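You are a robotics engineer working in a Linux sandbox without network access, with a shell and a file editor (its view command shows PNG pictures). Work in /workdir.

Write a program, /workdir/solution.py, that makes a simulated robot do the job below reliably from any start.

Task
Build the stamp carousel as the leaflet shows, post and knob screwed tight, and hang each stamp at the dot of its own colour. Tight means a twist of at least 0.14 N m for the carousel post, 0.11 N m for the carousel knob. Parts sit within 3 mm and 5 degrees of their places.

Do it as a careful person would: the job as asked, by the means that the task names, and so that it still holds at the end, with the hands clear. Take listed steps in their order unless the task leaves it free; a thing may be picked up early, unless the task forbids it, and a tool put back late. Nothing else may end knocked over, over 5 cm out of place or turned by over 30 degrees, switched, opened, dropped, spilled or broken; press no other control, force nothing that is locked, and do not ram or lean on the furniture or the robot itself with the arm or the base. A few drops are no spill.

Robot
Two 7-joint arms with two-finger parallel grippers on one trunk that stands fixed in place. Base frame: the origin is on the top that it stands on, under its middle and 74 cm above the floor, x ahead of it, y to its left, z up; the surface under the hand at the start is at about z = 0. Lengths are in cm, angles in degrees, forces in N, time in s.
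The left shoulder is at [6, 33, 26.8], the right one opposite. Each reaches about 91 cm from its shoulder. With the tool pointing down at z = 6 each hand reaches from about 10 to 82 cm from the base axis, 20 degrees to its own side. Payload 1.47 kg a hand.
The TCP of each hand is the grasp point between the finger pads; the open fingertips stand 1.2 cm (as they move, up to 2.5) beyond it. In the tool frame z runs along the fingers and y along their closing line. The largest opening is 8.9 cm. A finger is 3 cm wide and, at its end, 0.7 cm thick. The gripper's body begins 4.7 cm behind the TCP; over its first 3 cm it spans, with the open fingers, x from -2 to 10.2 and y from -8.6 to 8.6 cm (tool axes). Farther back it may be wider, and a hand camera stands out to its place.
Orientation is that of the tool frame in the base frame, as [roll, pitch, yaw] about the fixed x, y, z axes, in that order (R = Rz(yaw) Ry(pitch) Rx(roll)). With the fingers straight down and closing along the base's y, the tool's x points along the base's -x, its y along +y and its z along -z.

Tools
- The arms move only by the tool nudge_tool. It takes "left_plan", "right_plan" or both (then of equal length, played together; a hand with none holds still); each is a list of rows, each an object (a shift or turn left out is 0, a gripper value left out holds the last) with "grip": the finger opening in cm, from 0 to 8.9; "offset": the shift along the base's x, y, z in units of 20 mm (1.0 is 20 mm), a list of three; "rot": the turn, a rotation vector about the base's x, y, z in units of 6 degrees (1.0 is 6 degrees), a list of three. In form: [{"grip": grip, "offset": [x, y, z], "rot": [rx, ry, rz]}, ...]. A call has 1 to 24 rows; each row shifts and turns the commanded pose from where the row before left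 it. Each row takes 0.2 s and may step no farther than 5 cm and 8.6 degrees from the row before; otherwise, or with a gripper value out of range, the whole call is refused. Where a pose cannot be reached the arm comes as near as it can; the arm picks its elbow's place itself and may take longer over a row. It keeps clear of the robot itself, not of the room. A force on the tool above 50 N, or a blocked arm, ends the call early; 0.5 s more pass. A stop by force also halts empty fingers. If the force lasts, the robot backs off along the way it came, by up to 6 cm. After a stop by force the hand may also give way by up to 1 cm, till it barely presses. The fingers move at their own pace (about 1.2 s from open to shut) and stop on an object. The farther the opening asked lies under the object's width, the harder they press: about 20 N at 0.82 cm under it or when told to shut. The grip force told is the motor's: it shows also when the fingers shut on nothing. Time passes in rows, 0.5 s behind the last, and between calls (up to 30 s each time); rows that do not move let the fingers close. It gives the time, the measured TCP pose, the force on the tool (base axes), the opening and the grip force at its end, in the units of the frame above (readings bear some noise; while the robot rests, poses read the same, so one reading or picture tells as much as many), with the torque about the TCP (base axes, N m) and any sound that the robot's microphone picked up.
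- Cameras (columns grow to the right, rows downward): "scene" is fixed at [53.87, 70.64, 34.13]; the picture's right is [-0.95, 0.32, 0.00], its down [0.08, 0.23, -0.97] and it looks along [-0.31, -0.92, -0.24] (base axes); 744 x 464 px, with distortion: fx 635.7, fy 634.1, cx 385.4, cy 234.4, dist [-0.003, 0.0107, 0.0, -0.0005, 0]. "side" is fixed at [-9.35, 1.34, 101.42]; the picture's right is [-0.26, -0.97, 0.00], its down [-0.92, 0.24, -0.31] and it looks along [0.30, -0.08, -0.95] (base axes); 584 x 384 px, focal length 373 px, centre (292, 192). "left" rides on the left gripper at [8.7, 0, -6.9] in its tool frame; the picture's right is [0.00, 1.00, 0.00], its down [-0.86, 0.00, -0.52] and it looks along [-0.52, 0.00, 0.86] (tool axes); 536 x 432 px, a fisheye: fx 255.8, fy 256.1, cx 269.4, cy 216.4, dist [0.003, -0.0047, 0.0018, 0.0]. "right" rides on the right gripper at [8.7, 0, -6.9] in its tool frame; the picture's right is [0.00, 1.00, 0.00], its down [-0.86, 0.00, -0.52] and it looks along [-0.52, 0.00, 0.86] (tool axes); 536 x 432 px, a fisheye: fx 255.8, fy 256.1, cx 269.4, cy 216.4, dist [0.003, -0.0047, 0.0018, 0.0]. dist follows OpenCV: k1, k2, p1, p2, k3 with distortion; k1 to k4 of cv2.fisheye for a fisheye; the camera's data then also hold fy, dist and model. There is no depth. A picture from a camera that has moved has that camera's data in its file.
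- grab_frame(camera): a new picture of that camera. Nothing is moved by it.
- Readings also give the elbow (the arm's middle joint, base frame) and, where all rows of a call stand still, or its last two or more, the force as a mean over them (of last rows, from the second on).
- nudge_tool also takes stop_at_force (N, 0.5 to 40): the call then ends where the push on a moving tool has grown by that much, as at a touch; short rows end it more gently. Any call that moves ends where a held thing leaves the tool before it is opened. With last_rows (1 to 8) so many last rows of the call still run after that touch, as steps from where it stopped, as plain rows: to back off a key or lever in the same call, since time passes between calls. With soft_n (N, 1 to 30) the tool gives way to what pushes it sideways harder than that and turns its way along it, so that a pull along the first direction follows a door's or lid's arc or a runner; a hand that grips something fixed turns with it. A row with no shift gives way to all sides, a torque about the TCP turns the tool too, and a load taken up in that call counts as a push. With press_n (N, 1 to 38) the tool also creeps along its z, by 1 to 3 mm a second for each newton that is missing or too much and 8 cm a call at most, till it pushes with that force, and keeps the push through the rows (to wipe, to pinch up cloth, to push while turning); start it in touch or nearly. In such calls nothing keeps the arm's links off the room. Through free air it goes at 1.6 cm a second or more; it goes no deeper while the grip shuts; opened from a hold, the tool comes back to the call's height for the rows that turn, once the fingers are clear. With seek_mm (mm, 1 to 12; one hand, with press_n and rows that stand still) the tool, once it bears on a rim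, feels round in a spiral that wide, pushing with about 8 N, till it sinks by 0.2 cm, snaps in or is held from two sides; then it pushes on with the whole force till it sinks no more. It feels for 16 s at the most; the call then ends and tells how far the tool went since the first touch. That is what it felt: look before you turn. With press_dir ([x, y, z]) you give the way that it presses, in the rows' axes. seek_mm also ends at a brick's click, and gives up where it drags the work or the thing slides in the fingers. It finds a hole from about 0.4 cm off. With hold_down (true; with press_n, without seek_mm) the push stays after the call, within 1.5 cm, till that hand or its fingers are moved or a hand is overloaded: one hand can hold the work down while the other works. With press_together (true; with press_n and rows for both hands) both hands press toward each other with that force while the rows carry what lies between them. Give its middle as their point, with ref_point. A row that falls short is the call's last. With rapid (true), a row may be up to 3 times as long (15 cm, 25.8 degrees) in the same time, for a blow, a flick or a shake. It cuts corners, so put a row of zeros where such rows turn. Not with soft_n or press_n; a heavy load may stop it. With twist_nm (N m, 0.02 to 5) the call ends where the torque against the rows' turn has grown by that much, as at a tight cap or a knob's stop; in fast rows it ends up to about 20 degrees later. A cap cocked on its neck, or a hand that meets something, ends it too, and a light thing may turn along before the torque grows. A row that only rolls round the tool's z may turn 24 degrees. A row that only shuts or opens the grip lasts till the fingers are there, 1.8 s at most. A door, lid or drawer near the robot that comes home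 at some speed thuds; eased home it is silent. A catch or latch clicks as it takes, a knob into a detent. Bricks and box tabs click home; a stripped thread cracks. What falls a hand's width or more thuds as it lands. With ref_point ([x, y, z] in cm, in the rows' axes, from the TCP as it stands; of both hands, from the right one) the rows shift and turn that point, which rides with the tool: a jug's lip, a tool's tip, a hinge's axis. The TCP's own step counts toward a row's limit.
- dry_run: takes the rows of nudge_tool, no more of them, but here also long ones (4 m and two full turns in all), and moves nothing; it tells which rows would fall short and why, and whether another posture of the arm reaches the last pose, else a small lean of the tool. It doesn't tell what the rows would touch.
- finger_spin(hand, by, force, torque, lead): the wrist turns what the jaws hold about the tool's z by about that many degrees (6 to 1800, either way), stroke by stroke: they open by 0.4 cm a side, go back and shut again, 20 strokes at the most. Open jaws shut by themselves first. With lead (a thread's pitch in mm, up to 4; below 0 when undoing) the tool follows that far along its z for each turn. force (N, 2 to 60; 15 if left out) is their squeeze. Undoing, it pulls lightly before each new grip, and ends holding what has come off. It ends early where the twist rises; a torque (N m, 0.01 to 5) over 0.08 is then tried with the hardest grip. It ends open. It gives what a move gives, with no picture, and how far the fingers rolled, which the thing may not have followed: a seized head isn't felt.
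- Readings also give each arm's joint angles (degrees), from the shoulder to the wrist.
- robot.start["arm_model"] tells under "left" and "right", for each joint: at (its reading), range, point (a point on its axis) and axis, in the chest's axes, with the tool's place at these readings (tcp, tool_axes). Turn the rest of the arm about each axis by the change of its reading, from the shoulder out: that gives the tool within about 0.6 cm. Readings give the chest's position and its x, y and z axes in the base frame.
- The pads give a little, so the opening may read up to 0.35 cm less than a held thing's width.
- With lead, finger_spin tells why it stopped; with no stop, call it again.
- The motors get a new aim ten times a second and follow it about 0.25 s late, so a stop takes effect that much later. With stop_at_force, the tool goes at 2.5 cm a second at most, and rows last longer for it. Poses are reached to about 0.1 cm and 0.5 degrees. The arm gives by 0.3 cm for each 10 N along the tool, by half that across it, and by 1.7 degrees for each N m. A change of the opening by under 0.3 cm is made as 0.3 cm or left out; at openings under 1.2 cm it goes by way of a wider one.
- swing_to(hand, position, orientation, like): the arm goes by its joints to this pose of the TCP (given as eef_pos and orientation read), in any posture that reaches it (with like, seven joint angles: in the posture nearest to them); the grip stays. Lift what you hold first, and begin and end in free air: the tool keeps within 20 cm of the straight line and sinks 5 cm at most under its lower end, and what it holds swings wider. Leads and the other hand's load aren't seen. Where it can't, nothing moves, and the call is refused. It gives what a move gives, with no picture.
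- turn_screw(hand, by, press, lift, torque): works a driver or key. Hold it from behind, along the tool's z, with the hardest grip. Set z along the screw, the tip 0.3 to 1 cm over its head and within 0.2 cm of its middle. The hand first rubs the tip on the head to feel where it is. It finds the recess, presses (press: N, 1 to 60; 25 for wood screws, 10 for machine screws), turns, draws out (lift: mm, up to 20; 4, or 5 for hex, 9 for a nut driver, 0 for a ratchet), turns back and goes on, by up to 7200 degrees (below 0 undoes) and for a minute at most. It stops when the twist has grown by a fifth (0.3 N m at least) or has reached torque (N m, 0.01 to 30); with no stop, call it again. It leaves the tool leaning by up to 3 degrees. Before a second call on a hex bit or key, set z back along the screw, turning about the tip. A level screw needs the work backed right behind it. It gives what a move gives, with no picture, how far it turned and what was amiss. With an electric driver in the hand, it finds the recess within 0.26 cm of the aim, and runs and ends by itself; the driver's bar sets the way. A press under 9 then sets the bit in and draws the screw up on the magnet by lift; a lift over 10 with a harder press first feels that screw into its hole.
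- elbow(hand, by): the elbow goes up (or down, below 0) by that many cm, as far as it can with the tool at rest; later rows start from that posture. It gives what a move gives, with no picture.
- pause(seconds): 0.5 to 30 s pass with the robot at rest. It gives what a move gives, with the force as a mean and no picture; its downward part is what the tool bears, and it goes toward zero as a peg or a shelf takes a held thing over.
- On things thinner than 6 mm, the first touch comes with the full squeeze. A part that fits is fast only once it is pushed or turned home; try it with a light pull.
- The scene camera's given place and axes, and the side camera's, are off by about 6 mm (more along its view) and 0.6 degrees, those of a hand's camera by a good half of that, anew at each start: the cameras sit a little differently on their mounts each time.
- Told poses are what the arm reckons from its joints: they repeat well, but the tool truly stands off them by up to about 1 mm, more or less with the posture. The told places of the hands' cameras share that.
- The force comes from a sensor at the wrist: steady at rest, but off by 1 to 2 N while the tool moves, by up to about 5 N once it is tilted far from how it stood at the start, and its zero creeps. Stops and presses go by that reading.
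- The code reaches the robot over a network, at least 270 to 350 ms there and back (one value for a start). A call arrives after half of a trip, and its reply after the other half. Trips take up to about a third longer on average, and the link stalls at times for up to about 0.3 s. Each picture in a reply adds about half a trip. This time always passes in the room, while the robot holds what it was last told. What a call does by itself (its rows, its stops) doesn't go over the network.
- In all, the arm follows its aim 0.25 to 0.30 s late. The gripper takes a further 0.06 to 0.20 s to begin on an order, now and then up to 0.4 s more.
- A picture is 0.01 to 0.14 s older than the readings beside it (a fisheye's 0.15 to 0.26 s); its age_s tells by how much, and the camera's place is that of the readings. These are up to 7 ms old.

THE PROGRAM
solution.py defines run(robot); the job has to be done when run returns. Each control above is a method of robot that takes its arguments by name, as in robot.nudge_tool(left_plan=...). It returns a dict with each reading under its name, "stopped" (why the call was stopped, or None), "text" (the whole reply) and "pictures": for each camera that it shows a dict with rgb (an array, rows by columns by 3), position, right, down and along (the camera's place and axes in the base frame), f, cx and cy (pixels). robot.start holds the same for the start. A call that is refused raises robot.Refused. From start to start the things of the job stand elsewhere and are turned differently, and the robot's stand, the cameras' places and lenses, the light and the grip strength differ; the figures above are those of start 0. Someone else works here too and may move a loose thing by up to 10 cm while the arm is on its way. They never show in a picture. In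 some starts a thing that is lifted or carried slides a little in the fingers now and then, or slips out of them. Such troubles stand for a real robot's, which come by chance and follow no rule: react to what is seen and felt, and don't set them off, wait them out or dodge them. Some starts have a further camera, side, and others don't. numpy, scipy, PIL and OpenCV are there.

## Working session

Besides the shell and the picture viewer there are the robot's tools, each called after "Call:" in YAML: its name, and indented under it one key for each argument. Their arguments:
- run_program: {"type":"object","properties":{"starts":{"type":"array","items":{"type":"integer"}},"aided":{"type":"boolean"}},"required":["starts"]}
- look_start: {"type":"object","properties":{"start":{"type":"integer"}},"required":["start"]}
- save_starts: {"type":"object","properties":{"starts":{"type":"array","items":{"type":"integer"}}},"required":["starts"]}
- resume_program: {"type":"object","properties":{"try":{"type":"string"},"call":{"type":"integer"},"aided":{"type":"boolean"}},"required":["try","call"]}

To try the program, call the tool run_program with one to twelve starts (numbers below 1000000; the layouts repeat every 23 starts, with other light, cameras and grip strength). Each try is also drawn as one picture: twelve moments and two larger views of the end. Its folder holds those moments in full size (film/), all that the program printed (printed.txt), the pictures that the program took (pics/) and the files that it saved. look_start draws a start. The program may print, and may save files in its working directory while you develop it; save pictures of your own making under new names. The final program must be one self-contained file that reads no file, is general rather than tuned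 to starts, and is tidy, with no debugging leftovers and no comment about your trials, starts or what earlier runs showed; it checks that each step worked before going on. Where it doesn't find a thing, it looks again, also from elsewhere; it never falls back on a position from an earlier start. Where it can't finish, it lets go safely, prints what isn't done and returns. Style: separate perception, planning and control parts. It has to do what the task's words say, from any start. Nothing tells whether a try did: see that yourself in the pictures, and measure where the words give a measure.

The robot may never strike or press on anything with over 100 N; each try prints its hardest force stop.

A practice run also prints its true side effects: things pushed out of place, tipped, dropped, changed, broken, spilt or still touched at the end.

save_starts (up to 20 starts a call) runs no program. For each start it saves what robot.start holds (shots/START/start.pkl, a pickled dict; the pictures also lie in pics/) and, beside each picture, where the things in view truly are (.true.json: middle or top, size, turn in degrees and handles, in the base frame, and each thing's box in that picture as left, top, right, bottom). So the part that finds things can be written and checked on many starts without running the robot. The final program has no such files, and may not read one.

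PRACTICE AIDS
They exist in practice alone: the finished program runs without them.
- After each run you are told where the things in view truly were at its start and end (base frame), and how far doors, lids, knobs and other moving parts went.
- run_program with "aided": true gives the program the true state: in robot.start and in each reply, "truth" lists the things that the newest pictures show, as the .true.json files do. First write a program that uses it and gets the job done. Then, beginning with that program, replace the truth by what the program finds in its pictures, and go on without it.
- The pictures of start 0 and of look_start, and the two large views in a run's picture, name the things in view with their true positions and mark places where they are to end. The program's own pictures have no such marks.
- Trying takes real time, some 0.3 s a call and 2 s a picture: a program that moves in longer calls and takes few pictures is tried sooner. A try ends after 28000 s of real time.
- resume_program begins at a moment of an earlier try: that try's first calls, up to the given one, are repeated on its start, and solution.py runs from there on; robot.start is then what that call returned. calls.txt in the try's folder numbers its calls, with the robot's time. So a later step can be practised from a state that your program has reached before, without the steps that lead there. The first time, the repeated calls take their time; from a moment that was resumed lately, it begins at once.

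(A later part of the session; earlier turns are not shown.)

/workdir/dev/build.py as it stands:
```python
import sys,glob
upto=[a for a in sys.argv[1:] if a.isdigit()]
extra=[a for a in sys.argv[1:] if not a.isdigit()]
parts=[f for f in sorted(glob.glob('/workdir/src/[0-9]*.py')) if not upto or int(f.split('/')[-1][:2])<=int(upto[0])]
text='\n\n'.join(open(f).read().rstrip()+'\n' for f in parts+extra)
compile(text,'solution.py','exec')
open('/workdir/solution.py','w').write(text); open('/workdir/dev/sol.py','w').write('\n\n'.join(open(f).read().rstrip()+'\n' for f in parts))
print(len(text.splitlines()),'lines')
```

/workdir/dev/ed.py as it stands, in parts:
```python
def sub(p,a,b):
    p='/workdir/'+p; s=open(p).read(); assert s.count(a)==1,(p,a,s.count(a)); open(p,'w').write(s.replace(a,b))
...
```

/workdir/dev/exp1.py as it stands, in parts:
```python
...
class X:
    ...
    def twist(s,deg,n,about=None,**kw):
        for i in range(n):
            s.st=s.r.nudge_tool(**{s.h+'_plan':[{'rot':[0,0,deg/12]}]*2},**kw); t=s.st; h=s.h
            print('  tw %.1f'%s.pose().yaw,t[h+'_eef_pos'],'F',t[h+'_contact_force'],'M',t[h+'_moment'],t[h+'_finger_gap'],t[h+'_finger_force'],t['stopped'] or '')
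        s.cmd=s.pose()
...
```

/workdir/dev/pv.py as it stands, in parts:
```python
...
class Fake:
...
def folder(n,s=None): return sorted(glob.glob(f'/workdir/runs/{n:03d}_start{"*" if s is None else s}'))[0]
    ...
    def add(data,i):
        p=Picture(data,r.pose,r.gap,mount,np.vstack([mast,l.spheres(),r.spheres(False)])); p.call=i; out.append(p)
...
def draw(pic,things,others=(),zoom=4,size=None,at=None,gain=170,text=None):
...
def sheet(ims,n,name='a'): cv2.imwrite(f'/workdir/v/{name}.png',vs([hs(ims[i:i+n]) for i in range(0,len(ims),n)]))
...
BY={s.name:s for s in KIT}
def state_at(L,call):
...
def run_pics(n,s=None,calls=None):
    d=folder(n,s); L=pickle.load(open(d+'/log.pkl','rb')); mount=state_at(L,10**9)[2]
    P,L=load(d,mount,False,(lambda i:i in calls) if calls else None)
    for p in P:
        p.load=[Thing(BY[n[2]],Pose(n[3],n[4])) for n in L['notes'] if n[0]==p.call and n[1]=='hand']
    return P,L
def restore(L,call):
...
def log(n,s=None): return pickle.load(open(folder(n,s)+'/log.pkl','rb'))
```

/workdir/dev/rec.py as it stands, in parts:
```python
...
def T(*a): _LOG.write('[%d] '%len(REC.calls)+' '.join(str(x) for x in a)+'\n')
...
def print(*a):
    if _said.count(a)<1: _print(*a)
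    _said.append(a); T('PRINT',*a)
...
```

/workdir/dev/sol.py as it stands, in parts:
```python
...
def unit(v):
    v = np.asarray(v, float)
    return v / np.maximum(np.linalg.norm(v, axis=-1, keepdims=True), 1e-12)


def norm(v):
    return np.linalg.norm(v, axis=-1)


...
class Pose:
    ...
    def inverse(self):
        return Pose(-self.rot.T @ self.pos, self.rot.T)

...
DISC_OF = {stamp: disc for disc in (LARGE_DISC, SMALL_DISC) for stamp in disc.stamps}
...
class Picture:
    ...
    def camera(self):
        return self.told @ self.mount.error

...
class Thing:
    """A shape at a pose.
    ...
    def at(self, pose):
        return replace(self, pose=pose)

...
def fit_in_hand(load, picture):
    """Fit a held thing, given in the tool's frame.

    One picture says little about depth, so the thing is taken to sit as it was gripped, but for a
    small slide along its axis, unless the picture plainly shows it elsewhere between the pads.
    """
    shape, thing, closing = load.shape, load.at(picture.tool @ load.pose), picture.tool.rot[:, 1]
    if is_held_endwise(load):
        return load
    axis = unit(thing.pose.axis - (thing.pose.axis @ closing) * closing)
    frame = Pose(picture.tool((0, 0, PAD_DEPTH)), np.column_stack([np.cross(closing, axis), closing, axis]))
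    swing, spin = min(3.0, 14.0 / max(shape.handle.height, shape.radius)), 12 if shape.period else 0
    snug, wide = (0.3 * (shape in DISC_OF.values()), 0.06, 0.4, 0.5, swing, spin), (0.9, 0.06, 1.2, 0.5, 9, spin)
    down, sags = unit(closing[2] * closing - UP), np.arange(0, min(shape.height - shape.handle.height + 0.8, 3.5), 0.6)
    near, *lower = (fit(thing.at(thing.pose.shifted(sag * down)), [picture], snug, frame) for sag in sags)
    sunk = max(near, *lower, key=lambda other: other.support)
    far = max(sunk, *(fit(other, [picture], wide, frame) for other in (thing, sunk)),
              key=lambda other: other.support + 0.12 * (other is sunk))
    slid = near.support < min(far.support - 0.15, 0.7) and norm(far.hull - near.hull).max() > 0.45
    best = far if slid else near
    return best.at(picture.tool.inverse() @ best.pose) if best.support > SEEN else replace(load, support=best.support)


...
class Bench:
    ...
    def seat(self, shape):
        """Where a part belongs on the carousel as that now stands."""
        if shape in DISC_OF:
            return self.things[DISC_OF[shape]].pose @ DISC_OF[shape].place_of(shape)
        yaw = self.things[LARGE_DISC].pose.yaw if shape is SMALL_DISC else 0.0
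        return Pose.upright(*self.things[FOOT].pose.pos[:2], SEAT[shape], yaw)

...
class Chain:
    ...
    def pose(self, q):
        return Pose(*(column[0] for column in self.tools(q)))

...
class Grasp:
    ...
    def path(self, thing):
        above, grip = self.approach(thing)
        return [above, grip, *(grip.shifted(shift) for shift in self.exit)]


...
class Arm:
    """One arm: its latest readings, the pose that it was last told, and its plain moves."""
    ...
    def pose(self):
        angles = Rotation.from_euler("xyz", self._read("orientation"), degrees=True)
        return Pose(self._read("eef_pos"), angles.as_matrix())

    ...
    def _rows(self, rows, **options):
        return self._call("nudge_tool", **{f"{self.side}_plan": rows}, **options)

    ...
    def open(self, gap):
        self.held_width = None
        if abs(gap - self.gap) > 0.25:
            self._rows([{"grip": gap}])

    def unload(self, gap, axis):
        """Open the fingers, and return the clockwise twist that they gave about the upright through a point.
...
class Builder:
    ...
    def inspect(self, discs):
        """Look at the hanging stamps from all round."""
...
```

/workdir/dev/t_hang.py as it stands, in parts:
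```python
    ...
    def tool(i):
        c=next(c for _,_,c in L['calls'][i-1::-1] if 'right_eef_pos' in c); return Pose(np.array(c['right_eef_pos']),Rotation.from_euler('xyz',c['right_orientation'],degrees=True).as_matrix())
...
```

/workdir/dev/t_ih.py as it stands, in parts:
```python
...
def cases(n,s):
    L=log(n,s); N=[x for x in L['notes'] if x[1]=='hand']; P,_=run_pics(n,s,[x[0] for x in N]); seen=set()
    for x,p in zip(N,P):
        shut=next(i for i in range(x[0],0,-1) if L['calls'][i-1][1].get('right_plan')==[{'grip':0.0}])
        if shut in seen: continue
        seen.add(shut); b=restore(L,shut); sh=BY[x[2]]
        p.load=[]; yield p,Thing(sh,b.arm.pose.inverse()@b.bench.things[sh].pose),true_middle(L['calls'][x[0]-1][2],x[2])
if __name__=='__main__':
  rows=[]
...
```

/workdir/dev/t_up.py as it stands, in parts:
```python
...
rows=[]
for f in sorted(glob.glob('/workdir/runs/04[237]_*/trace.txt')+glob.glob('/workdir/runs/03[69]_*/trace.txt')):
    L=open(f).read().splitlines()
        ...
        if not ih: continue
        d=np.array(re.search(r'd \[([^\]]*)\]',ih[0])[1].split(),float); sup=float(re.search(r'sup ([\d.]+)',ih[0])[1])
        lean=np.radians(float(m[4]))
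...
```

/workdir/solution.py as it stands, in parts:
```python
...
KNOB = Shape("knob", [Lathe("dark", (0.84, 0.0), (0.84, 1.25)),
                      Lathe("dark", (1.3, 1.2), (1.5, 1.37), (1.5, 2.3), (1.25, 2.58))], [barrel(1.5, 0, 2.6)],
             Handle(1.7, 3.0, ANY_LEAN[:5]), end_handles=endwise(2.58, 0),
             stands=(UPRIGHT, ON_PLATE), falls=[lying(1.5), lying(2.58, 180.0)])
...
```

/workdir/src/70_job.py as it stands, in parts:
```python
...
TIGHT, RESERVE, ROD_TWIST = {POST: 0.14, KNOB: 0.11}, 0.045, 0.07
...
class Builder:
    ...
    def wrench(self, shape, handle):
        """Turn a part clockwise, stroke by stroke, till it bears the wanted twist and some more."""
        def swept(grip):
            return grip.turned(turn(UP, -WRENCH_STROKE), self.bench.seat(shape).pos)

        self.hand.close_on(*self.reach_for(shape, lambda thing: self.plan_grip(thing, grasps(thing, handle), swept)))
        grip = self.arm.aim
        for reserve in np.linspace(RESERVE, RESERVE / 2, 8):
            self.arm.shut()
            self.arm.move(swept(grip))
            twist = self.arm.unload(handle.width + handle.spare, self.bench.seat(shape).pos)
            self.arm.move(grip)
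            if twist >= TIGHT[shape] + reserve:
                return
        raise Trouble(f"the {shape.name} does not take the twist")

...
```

```bash
cd /workdir && cat src/24_fit.py
```

```text
@dataclass(frozen=True)
class Thing:
    """A shape at a pose.

    support is the share of its outline that pictures bore out, and label is the weight of what
    has been seen of a stamp's label facing the way that the pose says.
    """
    shape: Shape
    pose: Pose
    support: float = 0.0
    label: float = 0.0

    def at(self, pose):
        return replace(self, pose=pose)

    @property
    def middle(self):
        return self.pose(self.shape.height / 2 * UP)

    @property
    def hull(self):
        return self.pose(self.shape.hull)

    @property
    def handles(self):
        return [self.shape.handle, self.shape.handle.by_the_tips()] if self.stands else self.shape.side_handles

    @property
    def stands(self):
        return self.pose.tilt < 20


class Trace:
    """The outline of a thing as one picture should show it, and the edges that lie near it."""
    FAINT = 0.035

    def __init__(self, thing, picture, others, reach):
        eye = picture.camera.pos
        points, normals = thing.shape.outline(thing.pose.inverse()(eye))
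        points, normals = thing.pose(points), normals @ thing.pose.rot.T
        seen = picture.shows(points + 0.06 * normals, [thing]) & picture.shows(points, others)
        self.picture, self.points, normals = picture, points[seen], normals[seen]
        self.pixels = picture.project(self.points)
        along = unit(picture.project(self.points + 0.02 * unit(np.cross(normals, eye - self.points))) - self.pixels)
        self.normals = along[:, ::-1] * (1, -1)
        self.reach = int(np.ceil(reach)) + 1
        steps = np.arange(-self.reach - 1, self.reach + 2)[:, None, None]
        strip = picture.sample(self.pixels[:, None, None] + steps * self.normals[:, None, None]
                               + np.array([-1.2, 0, 1.2])[:, None] * along[:, None, None])
        line = strip.mean(2)
        self.slope = norm(line[:, 2:] - line[:, :-2]) / 2
        askew = norm(strip[:, 1:-1, 2] - strip[:, 1:-1, 0]) / 2.4
        contrast = (self.slope - 0.6 * askew).clip(0) / (line[:, 1:-1].mean(2) + 0.25)
        self.strength = contrast ** 2 / (contrast ** 2 + self.FAINT ** 2)

    def shifts(self, moved, camera=None):
        """How far the outline would move across itself, in pixels."""
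        return ((self.picture.project(moved, camera) - self.pixels) * self.normals).sum(-1)

    def edges(self, doubt):
        """For each point the offset of its likeliest edge, and how much that edge counts."""
        before, here, after = self.slope[:, :-2], self.slope[:, 1:-1], self.slope[:, 2:]
        offsets = (np.arange(1 - self.reach, self.reach)
                   + (0.5 * (before - after) / np.minimum(before - 2 * here + after, -1e-6)).clip(-0.5, 0.5))
        weight = ((here >= before) & (here >= after)) * self.strength[:, 1:-1] * np.exp(-0.5 * (offsets / doubt) ** 2)
        best = (weight * np.sqrt(here)).argmax(1)[:, None]
        return tuple(np.take_along_axis(a, best, 1)[:, 0] for a in (offsets, weight))


def displaced(frame, step):
    """The motion given by a shift and a turn (six numbers) in the frame's own axes."""
    return frame @ Pose(step[:3], Rotation.from_rotvec(step[3:], degrees=True).as_matrix()) @ frame.inverse()


def sensitivity(traces, frame):
    """Pixels of outline shift for each of the six ways of displacing a thing."""
    steps = 0.01 * np.eye(6)
    return np.vstack([np.column_stack([trace.shifts(displaced(frame, step)(trace.points)) / 0.01 for step in steps])
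                      for trace in traces])


def best_vote(traces, jacobian, span, rng):
    """The displacement within the span that lays most of the outline on edges."""
    count = {1: 100, 2: 900, 3: 2500}.get(np.count_nonzero(span), 4000)
    steps = rng.uniform(-1, 1, (count, 6)) * span
    steps[0] = 0
    reach = traces[0].reach
    strength = np.vstack([trace.strength * np.sqrt(trace.slope / ndimage.maximum_filter1d(trace.slope + 1e-6, 5, 1))
                          for trace in traces])
    strength = ndimage.gaussian_filter1d(strength, 0.3 + reach / 14, 1) - 0.5 * ndimage.uniform_filter1d(strength, 9, 1)
    some = rng.permutation(len(strength))[:500]
    offsets = np.round(steps @ jacobian[some].T).astype(int).clip(-reach, reach) + reach
    return steps[strength[some, offsets].mean(1).argmax()]


def fit(thing, pictures, span, frame=None, others=()):
    """Move a thing till its outline lies on the pictures' edges.

    span tells how far it may be off along and about the three axes of the frame,
    which is the thing's own unless another is given.
    """
    rng, span = np.random.default_rng(0), np.array(span, float)
    frame, total = frame or thing.pose, np.zeros(6)
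    reach = 2.0
    for share, doubt in ((0, 0), (1, 0), (0.3, 0), (0, 1.5), (0, 1.0), (0, 0.8), (0, 0.8)):
        traces = [Trace(thing, picture, others, max(reach * share, 3)) for picture in pictures]
        if sum(len(trace.points) for trace in traces) < 12:
            return replace(thing, support=0.0)
        jacobian = sensitivity(traces, frame)
        if doubt:
            offsets, weight = (np.concatenate(column) for column in zip(*(trace.edges(doubt) for trace in traces)))
            prior = np.diag(4 / (span + 1e-6) ** 2)
            step = np.linalg.solve(jacobian.T * weight @ jacobian + prior,
                                   jacobian.T @ (weight * offsets) - prior @ total)
        elif share:
            step = best_vote(traces, jacobian, span * share, rng)
        else:
            reach = min(40.0, np.percentile(norm(jacobian * span), 90))
            continue
        motion = displaced(frame, step)
        thing, frame, total = thing.at(motion @ thing.pose), motion @ frame, total + step
    return replace(thing, support=float(weight.mean()))
```

```bash
cd /workdir/dev && cat t_ih.py | head -40; cat > t_up2.py <<'EOF'
from pv import *
import re
def cases(n,s):
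    "first in-hand picture after each take from standing: (picture, prior load)"
    d=folder(n,s); T=open(d+'/trace.txt').read().splitlines(); out=[]
    for i,l in enumerate(T):
        m=re.match(r'\[(\d+)\] take (\w+ stamp|knob) .* t([\d.]+) side',l)
        if m and float(m[3])<10:
            for k in T[i+1:i+6]:
                if ' take ' in k: break
                if 'inhand' in k: out.append((int(m[1]),int(k[1:k.index(']')]),m[2],l,k)); break
    P,L=run_pics(n,s,{c[1] for c in out}); P={p.call:p for p in P}; res=[]
    for a,b,name,l,k in out:
        things=state_at(L,a)[0]; t=things[BY[name]]
        shut=next(i for i in range(a,b) if L['calls'][i][0]=='nudge_tool' and L['calls'][i][1].get('right_plan',[{}])[0].get('grip')==0)
        arm=Arm(Fake(L['start']),'right'); arm.reading=L['calls'][shut-1][2]
        if b in P: res.append((P[b],t.at(arm.pose.inverse()@t.pose),l,k))
    return res
if __name__=='__main__':
    ims=[]
    for n,s in ((47,99),(47,103),(47,95)):
        for p,load,l,k in cases(n,s):
            d=np.array(re.search(r'd \[([^\]]*)\]',k)[1].split(),float)
            if norm(d)>0.29:
                print(l,k); got=p.load[0]; p.load=[]
                prior=load.at(p.tool@load.pose)
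                ims+=[draw(p,[t],zoom=3,size=130,at=prior.pose((0,0,1.5)),text=f'{s} {p.call}') for t in (prior,got)]
    sheet(ims,4)
EOF
python3 t_up2.py
```

```text
from pv import *
import sol
def true_middle(c,name):
    for t in c.get('truth') or []:
        if t['name'].split()[0]==name.split()[0] and 'centre' in t: return np.array(t['centre'])
fits=[]; f0=sol.fit
def spy(*a,**k): r=f0(*a,**k); fits.append(r); return r
sol.fit=spy
def cases(n,s):
    L=log(n,s); N=[x for x in L['notes'] if x[1]=='hand']; P,_=run_pics(n,s,[x[0] for x in N]); seen=set()
    for x,p in zip(N,P):
        shut=next(i for i in range(x[0],0,-1) if L['calls'][i-1][1].get('right_plan')==[{'grip':0.0}])
        if shut in seen: continue
        seen.add(shut); b=restore(L,shut); sh=BY[x[2]]
        p.load=[]; yield p,Thing(sh,b.arm.pose.inverse()@b.bench.things[sh].pose),true_middle(L['calls'][x[0]-1][2],x[2])
if __name__=='__main__':
  rows=[]
  for a in sys.argv[1:]:
    n,s=map(int,a.split('/'))
    for p,load,tm in cases(n,s):
        fits.clear(); fit_in_hand(load,p); near,far=fits[:2]; e=lambda t: 0 if tm is None else norm(t.middle-tm)
        d=norm(far.hull-near.hull).max(); rows.append((near.support,far.support,d,e(near),e(far)))
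        if far.support>near.support+.1 or e(near)>.3 or near.support<.5: print(a,p.call,load.shape.name[:7],'near %.2f far %.2f d %.2f err %.2f %.2f'%rows[-1])
  print(len(rows),np.percentile(rows,[5,50,95],axis=0))
[365] take yellow stamp [18.06  4.91  0.  ] y178.4 t0.0 side -150 lean 20 w 2.2 exit 1 [373] inhand yellow stamp d [ 0.47  0.02 -0.45] [ 0.67 -1.7  -1.5 ] sup 0.69
[391] take yellow stamp [38.03 -5.04  0.  ] y-91.5 t0.0 side -135 lean 20 w 2.2 exit 1 [399] inhand yellow stamp d [ 0.1   0.02 -0.28] [ 0.34 -0.56 -0.98] sup 0.51
[666] take pink stamp [ 25.5  -40.89   0.  ] y-82.8 t0.0 side -165 lean 20 w 2.2 exit 1 [673] inhand pink stamp d [ 0.43  0.02 -0.42] [ 0.85 -1.8  -1.36] sup 0.78
[210] take purple stamp [ 13.1  -42.17   0.  ] y-131.2 t0.0 side -165 lean 40 w 2.2 exit 1 [219] inhand purple stamp d [ 0.25  0.02 -0.3 ] [-0.46 -0.33  0.48] sup 0.69
[566] take knob [ 21.17 -28.56   0.  ] y0.0 t0.0 side -75 lean -45 w 3.0 exit 1 [574] inhand knob d [-0.32  0.03  0.33] [-0.01 -0.1   0.01] sup 0.62
```

View /workdir/v/a.png

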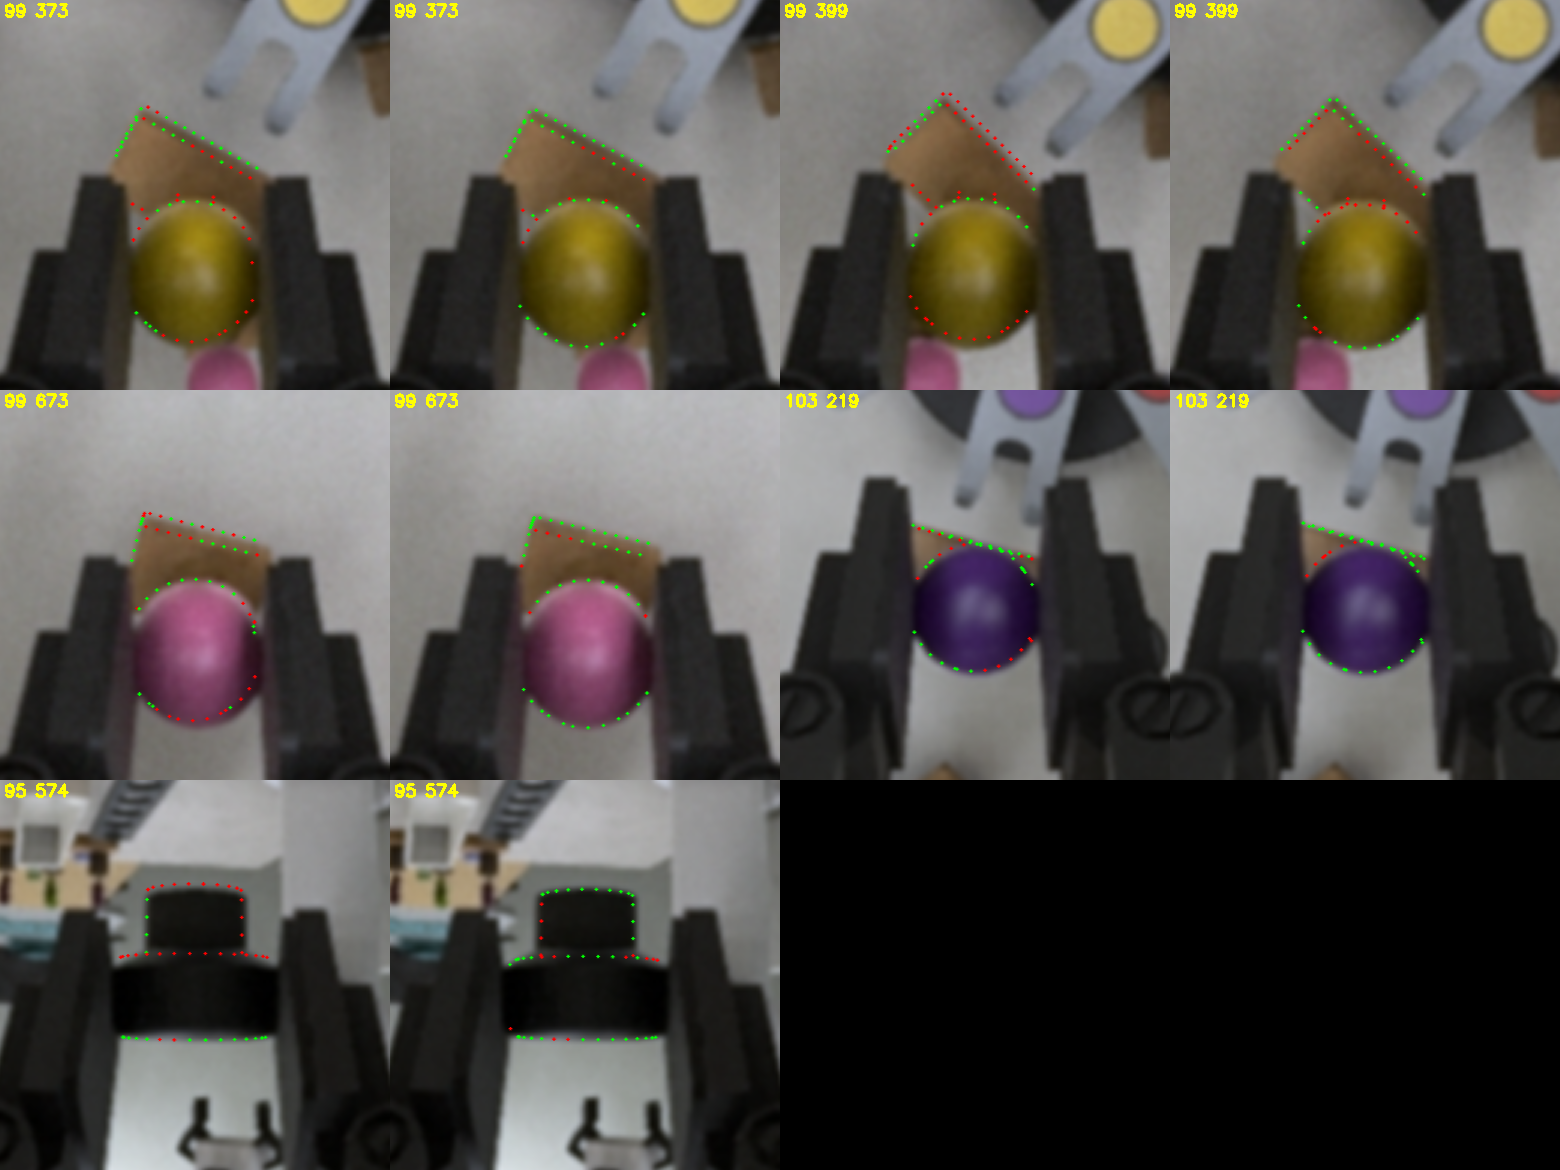

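```bash
cd /workdir/dev && cp sol.py sol_047.py && cat > e.py <<'EOF'
from ed import *
sub('28_find','''    One picture says little about depth, so the thing is taken to sit as it was gripped, but for a
    small slide along its axis, unless the picture plainly shows it elsewhere between the pads.
''','''    One picture says little about depth, so the thing is taken to sit as it was gripped, but for a small
    slide along its axis, unless the picture plainly shows that it has sunk or moved across the line of sight.
''')
sub('28_find','''    snug, wide = (0.3 * (shape in DISC_OF.values()), 0.06, 0.4, 0.5, swing, spin), (0.9, 0.06, 1.2, 0.5, 9, spin)
''','''    sight = unit(thing.middle - picture.camera.pos)
    play = max(0.1, 0.4 * norm(np.cross(sight, axis)))
    snug, wide = (0.3 * (shape in DISC_OF.values()), 0.06, play, 0.5, swing, spin), (0.9, 0.06, 1.2, 0.5, 9, spin)
''')
sub('28_find','''    slid = near.support < min(far.support - 0.15, 0.7) and norm(far.hull - near.hull).max() > 0.45
    best = far if slid else near
''','''    slide = max(norm(np.cross(far.hull - near.hull, sight)).max(), (far.middle - near.middle) @ down)
    best = far if slide > 0.35 and near.support < min(far.support - 0.15, 0.7) else near
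''')
EOF
cat ed.py; grep -ln "def fit_in_hand" ../src/*.py
```

```text
def sub(p,a,b):
    p='/workdir/'+p; s=open(p).read(); assert s.count(a)==1,(p,a,s.count(a)); open(p,'w').write(s.replace(a,b))
def cut(p,a,b,new):
    p='/workdir/'+p; s=open(p).read(); i=s.index(a); j=s.index(b,i) if b else len(s); open(p,'w').write(s[:i]+new+s[j:])
../src/28_find.py
```

```bash
cd /workdir/dev && sed -i "s#'28_find'#'src/28_find.py'#" e.py && python3 e.py && cd .. && python3 dev/build.py dev/rec.py && cd dev && cat > t_up3.py <<'EOF'
from pv import *
import sol,inspect,sol_047
src=inspect.getsource(sol_047.fit_in_hand); ns=dict(vars(sol)); exec(src,ns); old=ns['fit_in_hand']
def true_middle(c,name):
    for t in c.get('truth') or []:
        if t['name'].split()[0]==name.split()[0] and 'centre' in t: return np.array(t['centre'])
def cases(n,s):
    L=log(n,s); N=[x for x in L['notes'] if x[1]=='hand']; P,_=run_pics(n,s,[x[0] for x in N]); P={p.call:p for p in P}; seen=set()
    for x in N:
        if x[0] not in P: continue
        p=P[x[0]]
        shut=next(i for i in range(x[0],0,-1) if L['calls'][i-1][1].get('right_plan')==[{'grip':0.0}])
        if shut in seen: continue
        seen.add(shut); b=restore(L,shut); sh=BY[x[2]]
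        if sh not in b.bench.things: continue
        p.load=[]; yield p,Thing(sh,b.arm.pose.inverse()@b.bench.things[sh].pose),true_middle(L['calls'][x[0]-1][2],x[2])
rows=[]
for d in sorted(sum((glob.glob(f'/workdir/runs/{int(a):03d}_*') for a in sys.argv[1:]),[])):
    if not os.path.exists(d+'/log.pkl'): continue
    n,s=int(d.split('/')[-1][:3]),int(d.split('start')[-1])
    for p,load,tm in cases(n,s):
        a,b=old(load,p),fit_in_hand(load,p); w=lambda t:p.tool.rot@(t.middle-load.middle)
        rows.append((norm(w(a)),norm(w(b)),a.support,b.support))
        if max(rows[-1][:2])>.3 or b.support<.42: print(n,s,p.call,load.shape.name[:7],'old',w(a),'%.2f'%a.support,'new',w(b),'%.2f'%b.support,'' if tm is None else ('true',tm-p.tool(load.middle)),flush=True)
print(len(rows),np.percentile(rows,[1,5,50,90,95,99],axis=0))
EOF
(python3 t_up3.py 47 39 > /tmp/a.txt 2>&1 & python3 t_up3.py 43 42 36 > /tmp/b.txt 2>&1; wait); cat /tmp/a.txt /tmp/b.txt | sed 's/  */ /g'; grep -n "^SEEN\|SEEN," ../src/*.py | head -3
```

```text
2663 lines
39 55 394 knob old [-0.01 -0.01 0.14] 0.72 new [-0.31 0.17 -1.08] 0.87 
39 58 228 white s old [-0.02 -0.04 0.23] 0.42 new [ 0.01 -0.04 0.11] 0.40 ('true', array([-0.04, -0.08, 0. ]))
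47 112 340 yellow old [-0.27 -0.16 0.32] 0.65 new [-0.04 0.04 0.04] 0.49 
47 89 340 black s old [0.07 0.14 0.25] 0.86 new [ 0.07 0.02 -0.04] 0.39 
47 96 311 green s old [ 0.18 -0.22 0.21] 0.65 new [ 0.01 -0.06 0.06] 0.51 
392 [[0.02 0.02 0.49 0.47]
 [0.03 0.03 0.52 0.52]
 [0.08 0.08 0.66 0.66]
 [0.16 0.14 0.82 0.82]
 [0.18 0.16 0.89 0.89]
 [0.29 0.19 0.96 0.96]]
36 49 434 knob old [ 0.02 -0.48 -0.04] 0.71 new [ 0.02 -0.01 0.04] 0.47 
42 65 286 black s old [ 0.05 -0.11 0.14] 0.35 new [ 0.05 -0.11 0.14] 0.35 ('true', array([ 0.35, 0.01, -0.01]))
42 69 519 pink st old [0.11 0.14 0.55] 0.75 new [ 0.05 -0.03 0.12] 0.58 ('true', array([ 0. , -0. , 0.04]))
43 76 151 blue st old [-0.13 -0.22 0.26] 0.68 new [ 0. -0.01 0.01] 0.53 
570 [[0.02 0.02 0.48 0.48]
 [0.03 0.03 0.55 0.54]
 [0.07 0.07 0.67 0.67]
 [0.14 0.13 0.79 0.79]
 [0.17 0.15 0.88 0.88]
 [0.27 0.2 0.96 0.96]]
../src/28_find.py:2:SEEN, PLAIN = 0.33, 0.55
```

```bash
cd /workdir/dev && cat > e.py <<'EOF'
from ed import *
sub('src/28_find.py','''    One picture says little about depth, so the thing is taken to sit as it was gripped, but for a small
    slide along its axis, unless the picture plainly shows that it has sunk or moved across the line of sight.
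''','''    The thing is taken to sit as it was gripped, but for a small slide along its axis, unless the picture plainly
    shows it elsewhere. One picture says little about depth, so a move along the line of sight needs more proof.
''')
sub('src/28_find.py','''    slide = max(norm(np.cross(far.hull - near.hull, sight)).max(), (far.middle - near.middle) @ down)
    best = far if slide > 0.35 and near.support < min(far.support - 0.15, 0.7) else near
''','''    proof = 0.15 if norm(np.cross(far.hull - near.hull, sight)).max() > 0.4 else 0.3
    best = far if near.support < min(far.support - proof, 0.7) else near
''')
sub('src/70_job.py','''        grip = self.arm.aim
        for reserve in np.linspace(RESERVE, RESERVE / 2, 8):
''','''        grip, twist = self.arm.aim, 0.0
        for reserve in np.linspace(RESERVE, RESERVE / 3, 10):
''')
sub('src/70_job.py','''            twist = self.arm.unload(handle.width + handle.spare, self.bench.seat(shape).pos)
''','''            twist = max(twist, self.arm.unload(handle.width + handle.spare, self.bench.seat(shape).pos))
''')
EOF
python3 e.py && cd .. && python3 dev/build.py dev/rec.py && cd dev && (python3 t_up3.py 47 39 33 34 35 > /tmp/a.txt 2>&1 & python3 t_up3.py 43 42 36 > /tmp/b.txt 2>&1; wait); cat /tmp/a.txt /tmp/b.txt | sed 's/  */ /g' | tail -40
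```

```text
2663 lines
33 7 439 knob old [ 0.12 -0.34 -0.08] 0.72 new [-0. 0.02 0.04] 0.49 
34 26 420 knob old [-0.1 0.56 0.03] 0.68 new [-0.03 0.01 -0.02] 0.47 
34 27 598 brown s old [0.2 0.23 0.51] 0.78 new [ 0.04 0.07 -0.18] 0.59 ('true', array([0.01, 0.05, 0.08]))
34 39 673 teal st old [-0.03 -0.17 0.49] 0.88 new [ 0.02 -0.01 0.08] 0.69 ('true', array([ 0.06, -0.01, 0.04]))
34 41 584 blue st old [-0.04 -0.14 0.35] 0.79 new [-0.02 0.09 -0.02] 0.58 ('true', array([-0.03, -0.07, 0.08]))
34 41 612 blue st old [ 0.01 -0.15 0.32] 0.77 new [ 0.01 0.03 -0. ] 0.51 ('true', array([-0.09, -0.06, 0.06]))
34 41 626 blue st old [ 0.03 -0.1 0.36] 0.75 new [ 0.03 0.14 -0.03] 0.58 ('true', array([-0.03, -0.01, 0.08]))
34 41 654 blue st old [-0.05 -0.17 0.34] 0.79 new [-0.03 0.03 -0. ] 0.55 ('true', array([-0.1 , -0.04, 0.02]))
34 41 668 blue st old [-0.02 -0.17 0.33] 0.79 new [-0.01 0.02 -0.01] 0.60 ('true', array([-0.05, -0.15, 0.07]))
34 41 682 blue st old [-0.04 -0.15 0.31] 0.77 new [-0.02 0.03 0. ] 0.57 ('true', array([-0.11, -0.05, 0.08]))
34 41 746 blue st old [-0.04 -0.16 0.35] 0.76 new [-0.03 0.03 0. ] 0.56 ('true', array([-0.06, -0.04, 0.1 ]))
34 41 802 blue st old [ 0.07 -0.13 0.36] 0.79 new [-0.05 0.03 -0. ] 0.52 ('true', array([-0. , -0.03, 0.1 ]))
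35 30 108 large d old [ 0.07 0.08 -0.49] 0.60 new [ 0.05 0.08 -0.28] 0.51 ('true', array([ 0.05, -0. , -0.64]))
35 30 259 black s old [ 0.29 -0.09 0.43] 0.78 new [0.03 0. 0.12] 0.63 ('true', array([ 0.11, -0.03, 0.08]))
35 34 74 post old [-0.03 0.06 -3.37] 0.72 new [-0.03 -0. -2.86] 0.68 
39 58 228 white s old [-0.02 -0.04 0.23] 0.42 new [ 0.01 -0.04 0.11] 0.40 ('true', array([-0.04, -0.08, 0. ]))
47 112 340 yellow old [-0.27 -0.16 0.32] 0.65 new [-0.04 0.04 0.04] 0.49 
47 96 311 green s old [ 0.18 -0.22 0.21] 0.65 new [ 0.01 -0.06 0.06] 0.51 
981 [[0.01 0.01 0.48 0.48]
 [0.02 0.02 0.53 0.53]
 [0.08 0.07 0.66 0.66]
 [0.16 0.14 0.81 0.8 ]
 [0.19 0.16 0.88 0.88]
 [0.38 0.2 0.95 0.95]]
36 49 434 knob old [ 0.02 -0.48 -0.04] 0.71 new [ 0.02 -0.01 0.04] 0.47 
42 65 286 black s old [ 0.05 -0.11 0.14] 0.35 new [ 0.05 -0.11 0.14] 0.35 ('true', array([ 0.35, 0.01, -0.01]))
42 69 519 pink st old [0.11 0.14 0.55] 0.75 new [ 0.05 -0.03 0.12] 0.58 ('true', array([ 0. , -0. , 0.04]))
43 76 151 blue st old [-0.13 -0.22 0.26] 0.68 new [ 0. -0.01 0.01] 0.53 
570 [[0.02 0.02 0.48 0.48]
 [0.03 0.03 0.55 0.54]
 [0.07 0.07 0.67 0.67]
 [0.14 0.13 0.79 0.79]
 [0.17 0.15 0.88 0.88]
 [0.27 0.2 0.96 0.96]]
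```

```bash
cd /workdir/dev && cat > e.py <<'EOF'
from ed import *
sub('src/28_find.py','''    play = max(0.1, 0.4 * norm(np.cross(sight, axis)))
''','''    play = max(0.1, 0.4 * norm(np.cross(sight, axis))) if shape in (KNOB, *DISC_OF) else 0.4
''')
EOF
python3 e.py && cd .. && python3 dev/build.py && cd dev && (python3 t_up3.py 35 > /tmp/a.txt 2>&1 & python3 t_up3.py 47 > /tmp/b.txt 2>&1; wait); cat /tmp/a.txt /tmp/b.txt | sed 's/  */ /g' | tail -40; cd ..; python3 dev/lint.py; awk 'length>120' solution.py | wc -l; grep -n "Recorder\|trace.txt\|open(" solution.py
```

```text
2579 lines
35 30 108 large d old [ 0.07 0.08 -0.49] 0.60 new [ 0.07 0.08 -0.49] 0.60 ('true', array([ 0.05, -0. , -0.64]))
35 30 259 black s old [ 0.29 -0.09 0.43] 0.78 new [0.03 0. 0.12] 0.63 ('true', array([ 0.11, -0.03, 0.08]))
35 34 74 post old [-0.03 0.06 -3.37] 0.72 new [-0.03 0.06 -3.37] 0.72 
206 [[0.02 0.01 0.5 0.5 ]
 [0.02 0.02 0.53 0.53]
 [0.08 0.08 0.67 0.67]
 [0.15 0.14 0.78 0.77]
 [0.18 0.16 0.86 0.84]
 [0.49 0.21 0.93 0.93]]
47 112 340 yellow old [-0.27 -0.16 0.32] 0.65 new [-0.04 0.04 0.04] 0.49 
47 96 311 green s old [ 0.18 -0.22 0.21] 0.65 new [ 0.01 -0.06 0.06] 0.51 
196 [[0.02 0.02 0.49 0.47]
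 [0.03 0.03 0.52 0.52]
 [0.09 0.08 0.66 0.66]
 [0.17 0.16 0.82 0.82]
 [0.2 0.17 0.88 0.88]
 [0.3 0.2 0.94 0.94]]
UNUSED def run
0
1935:    def open(self, gap):
1947:        self.open(gap)
2015:                    self.arm.open(gap)
2072:            self.arm.open(grasp.opening)
2120:        self.arm.open(grasp.opening)
2482:            self.arm.open(shape.handle.width + SPARE)
```

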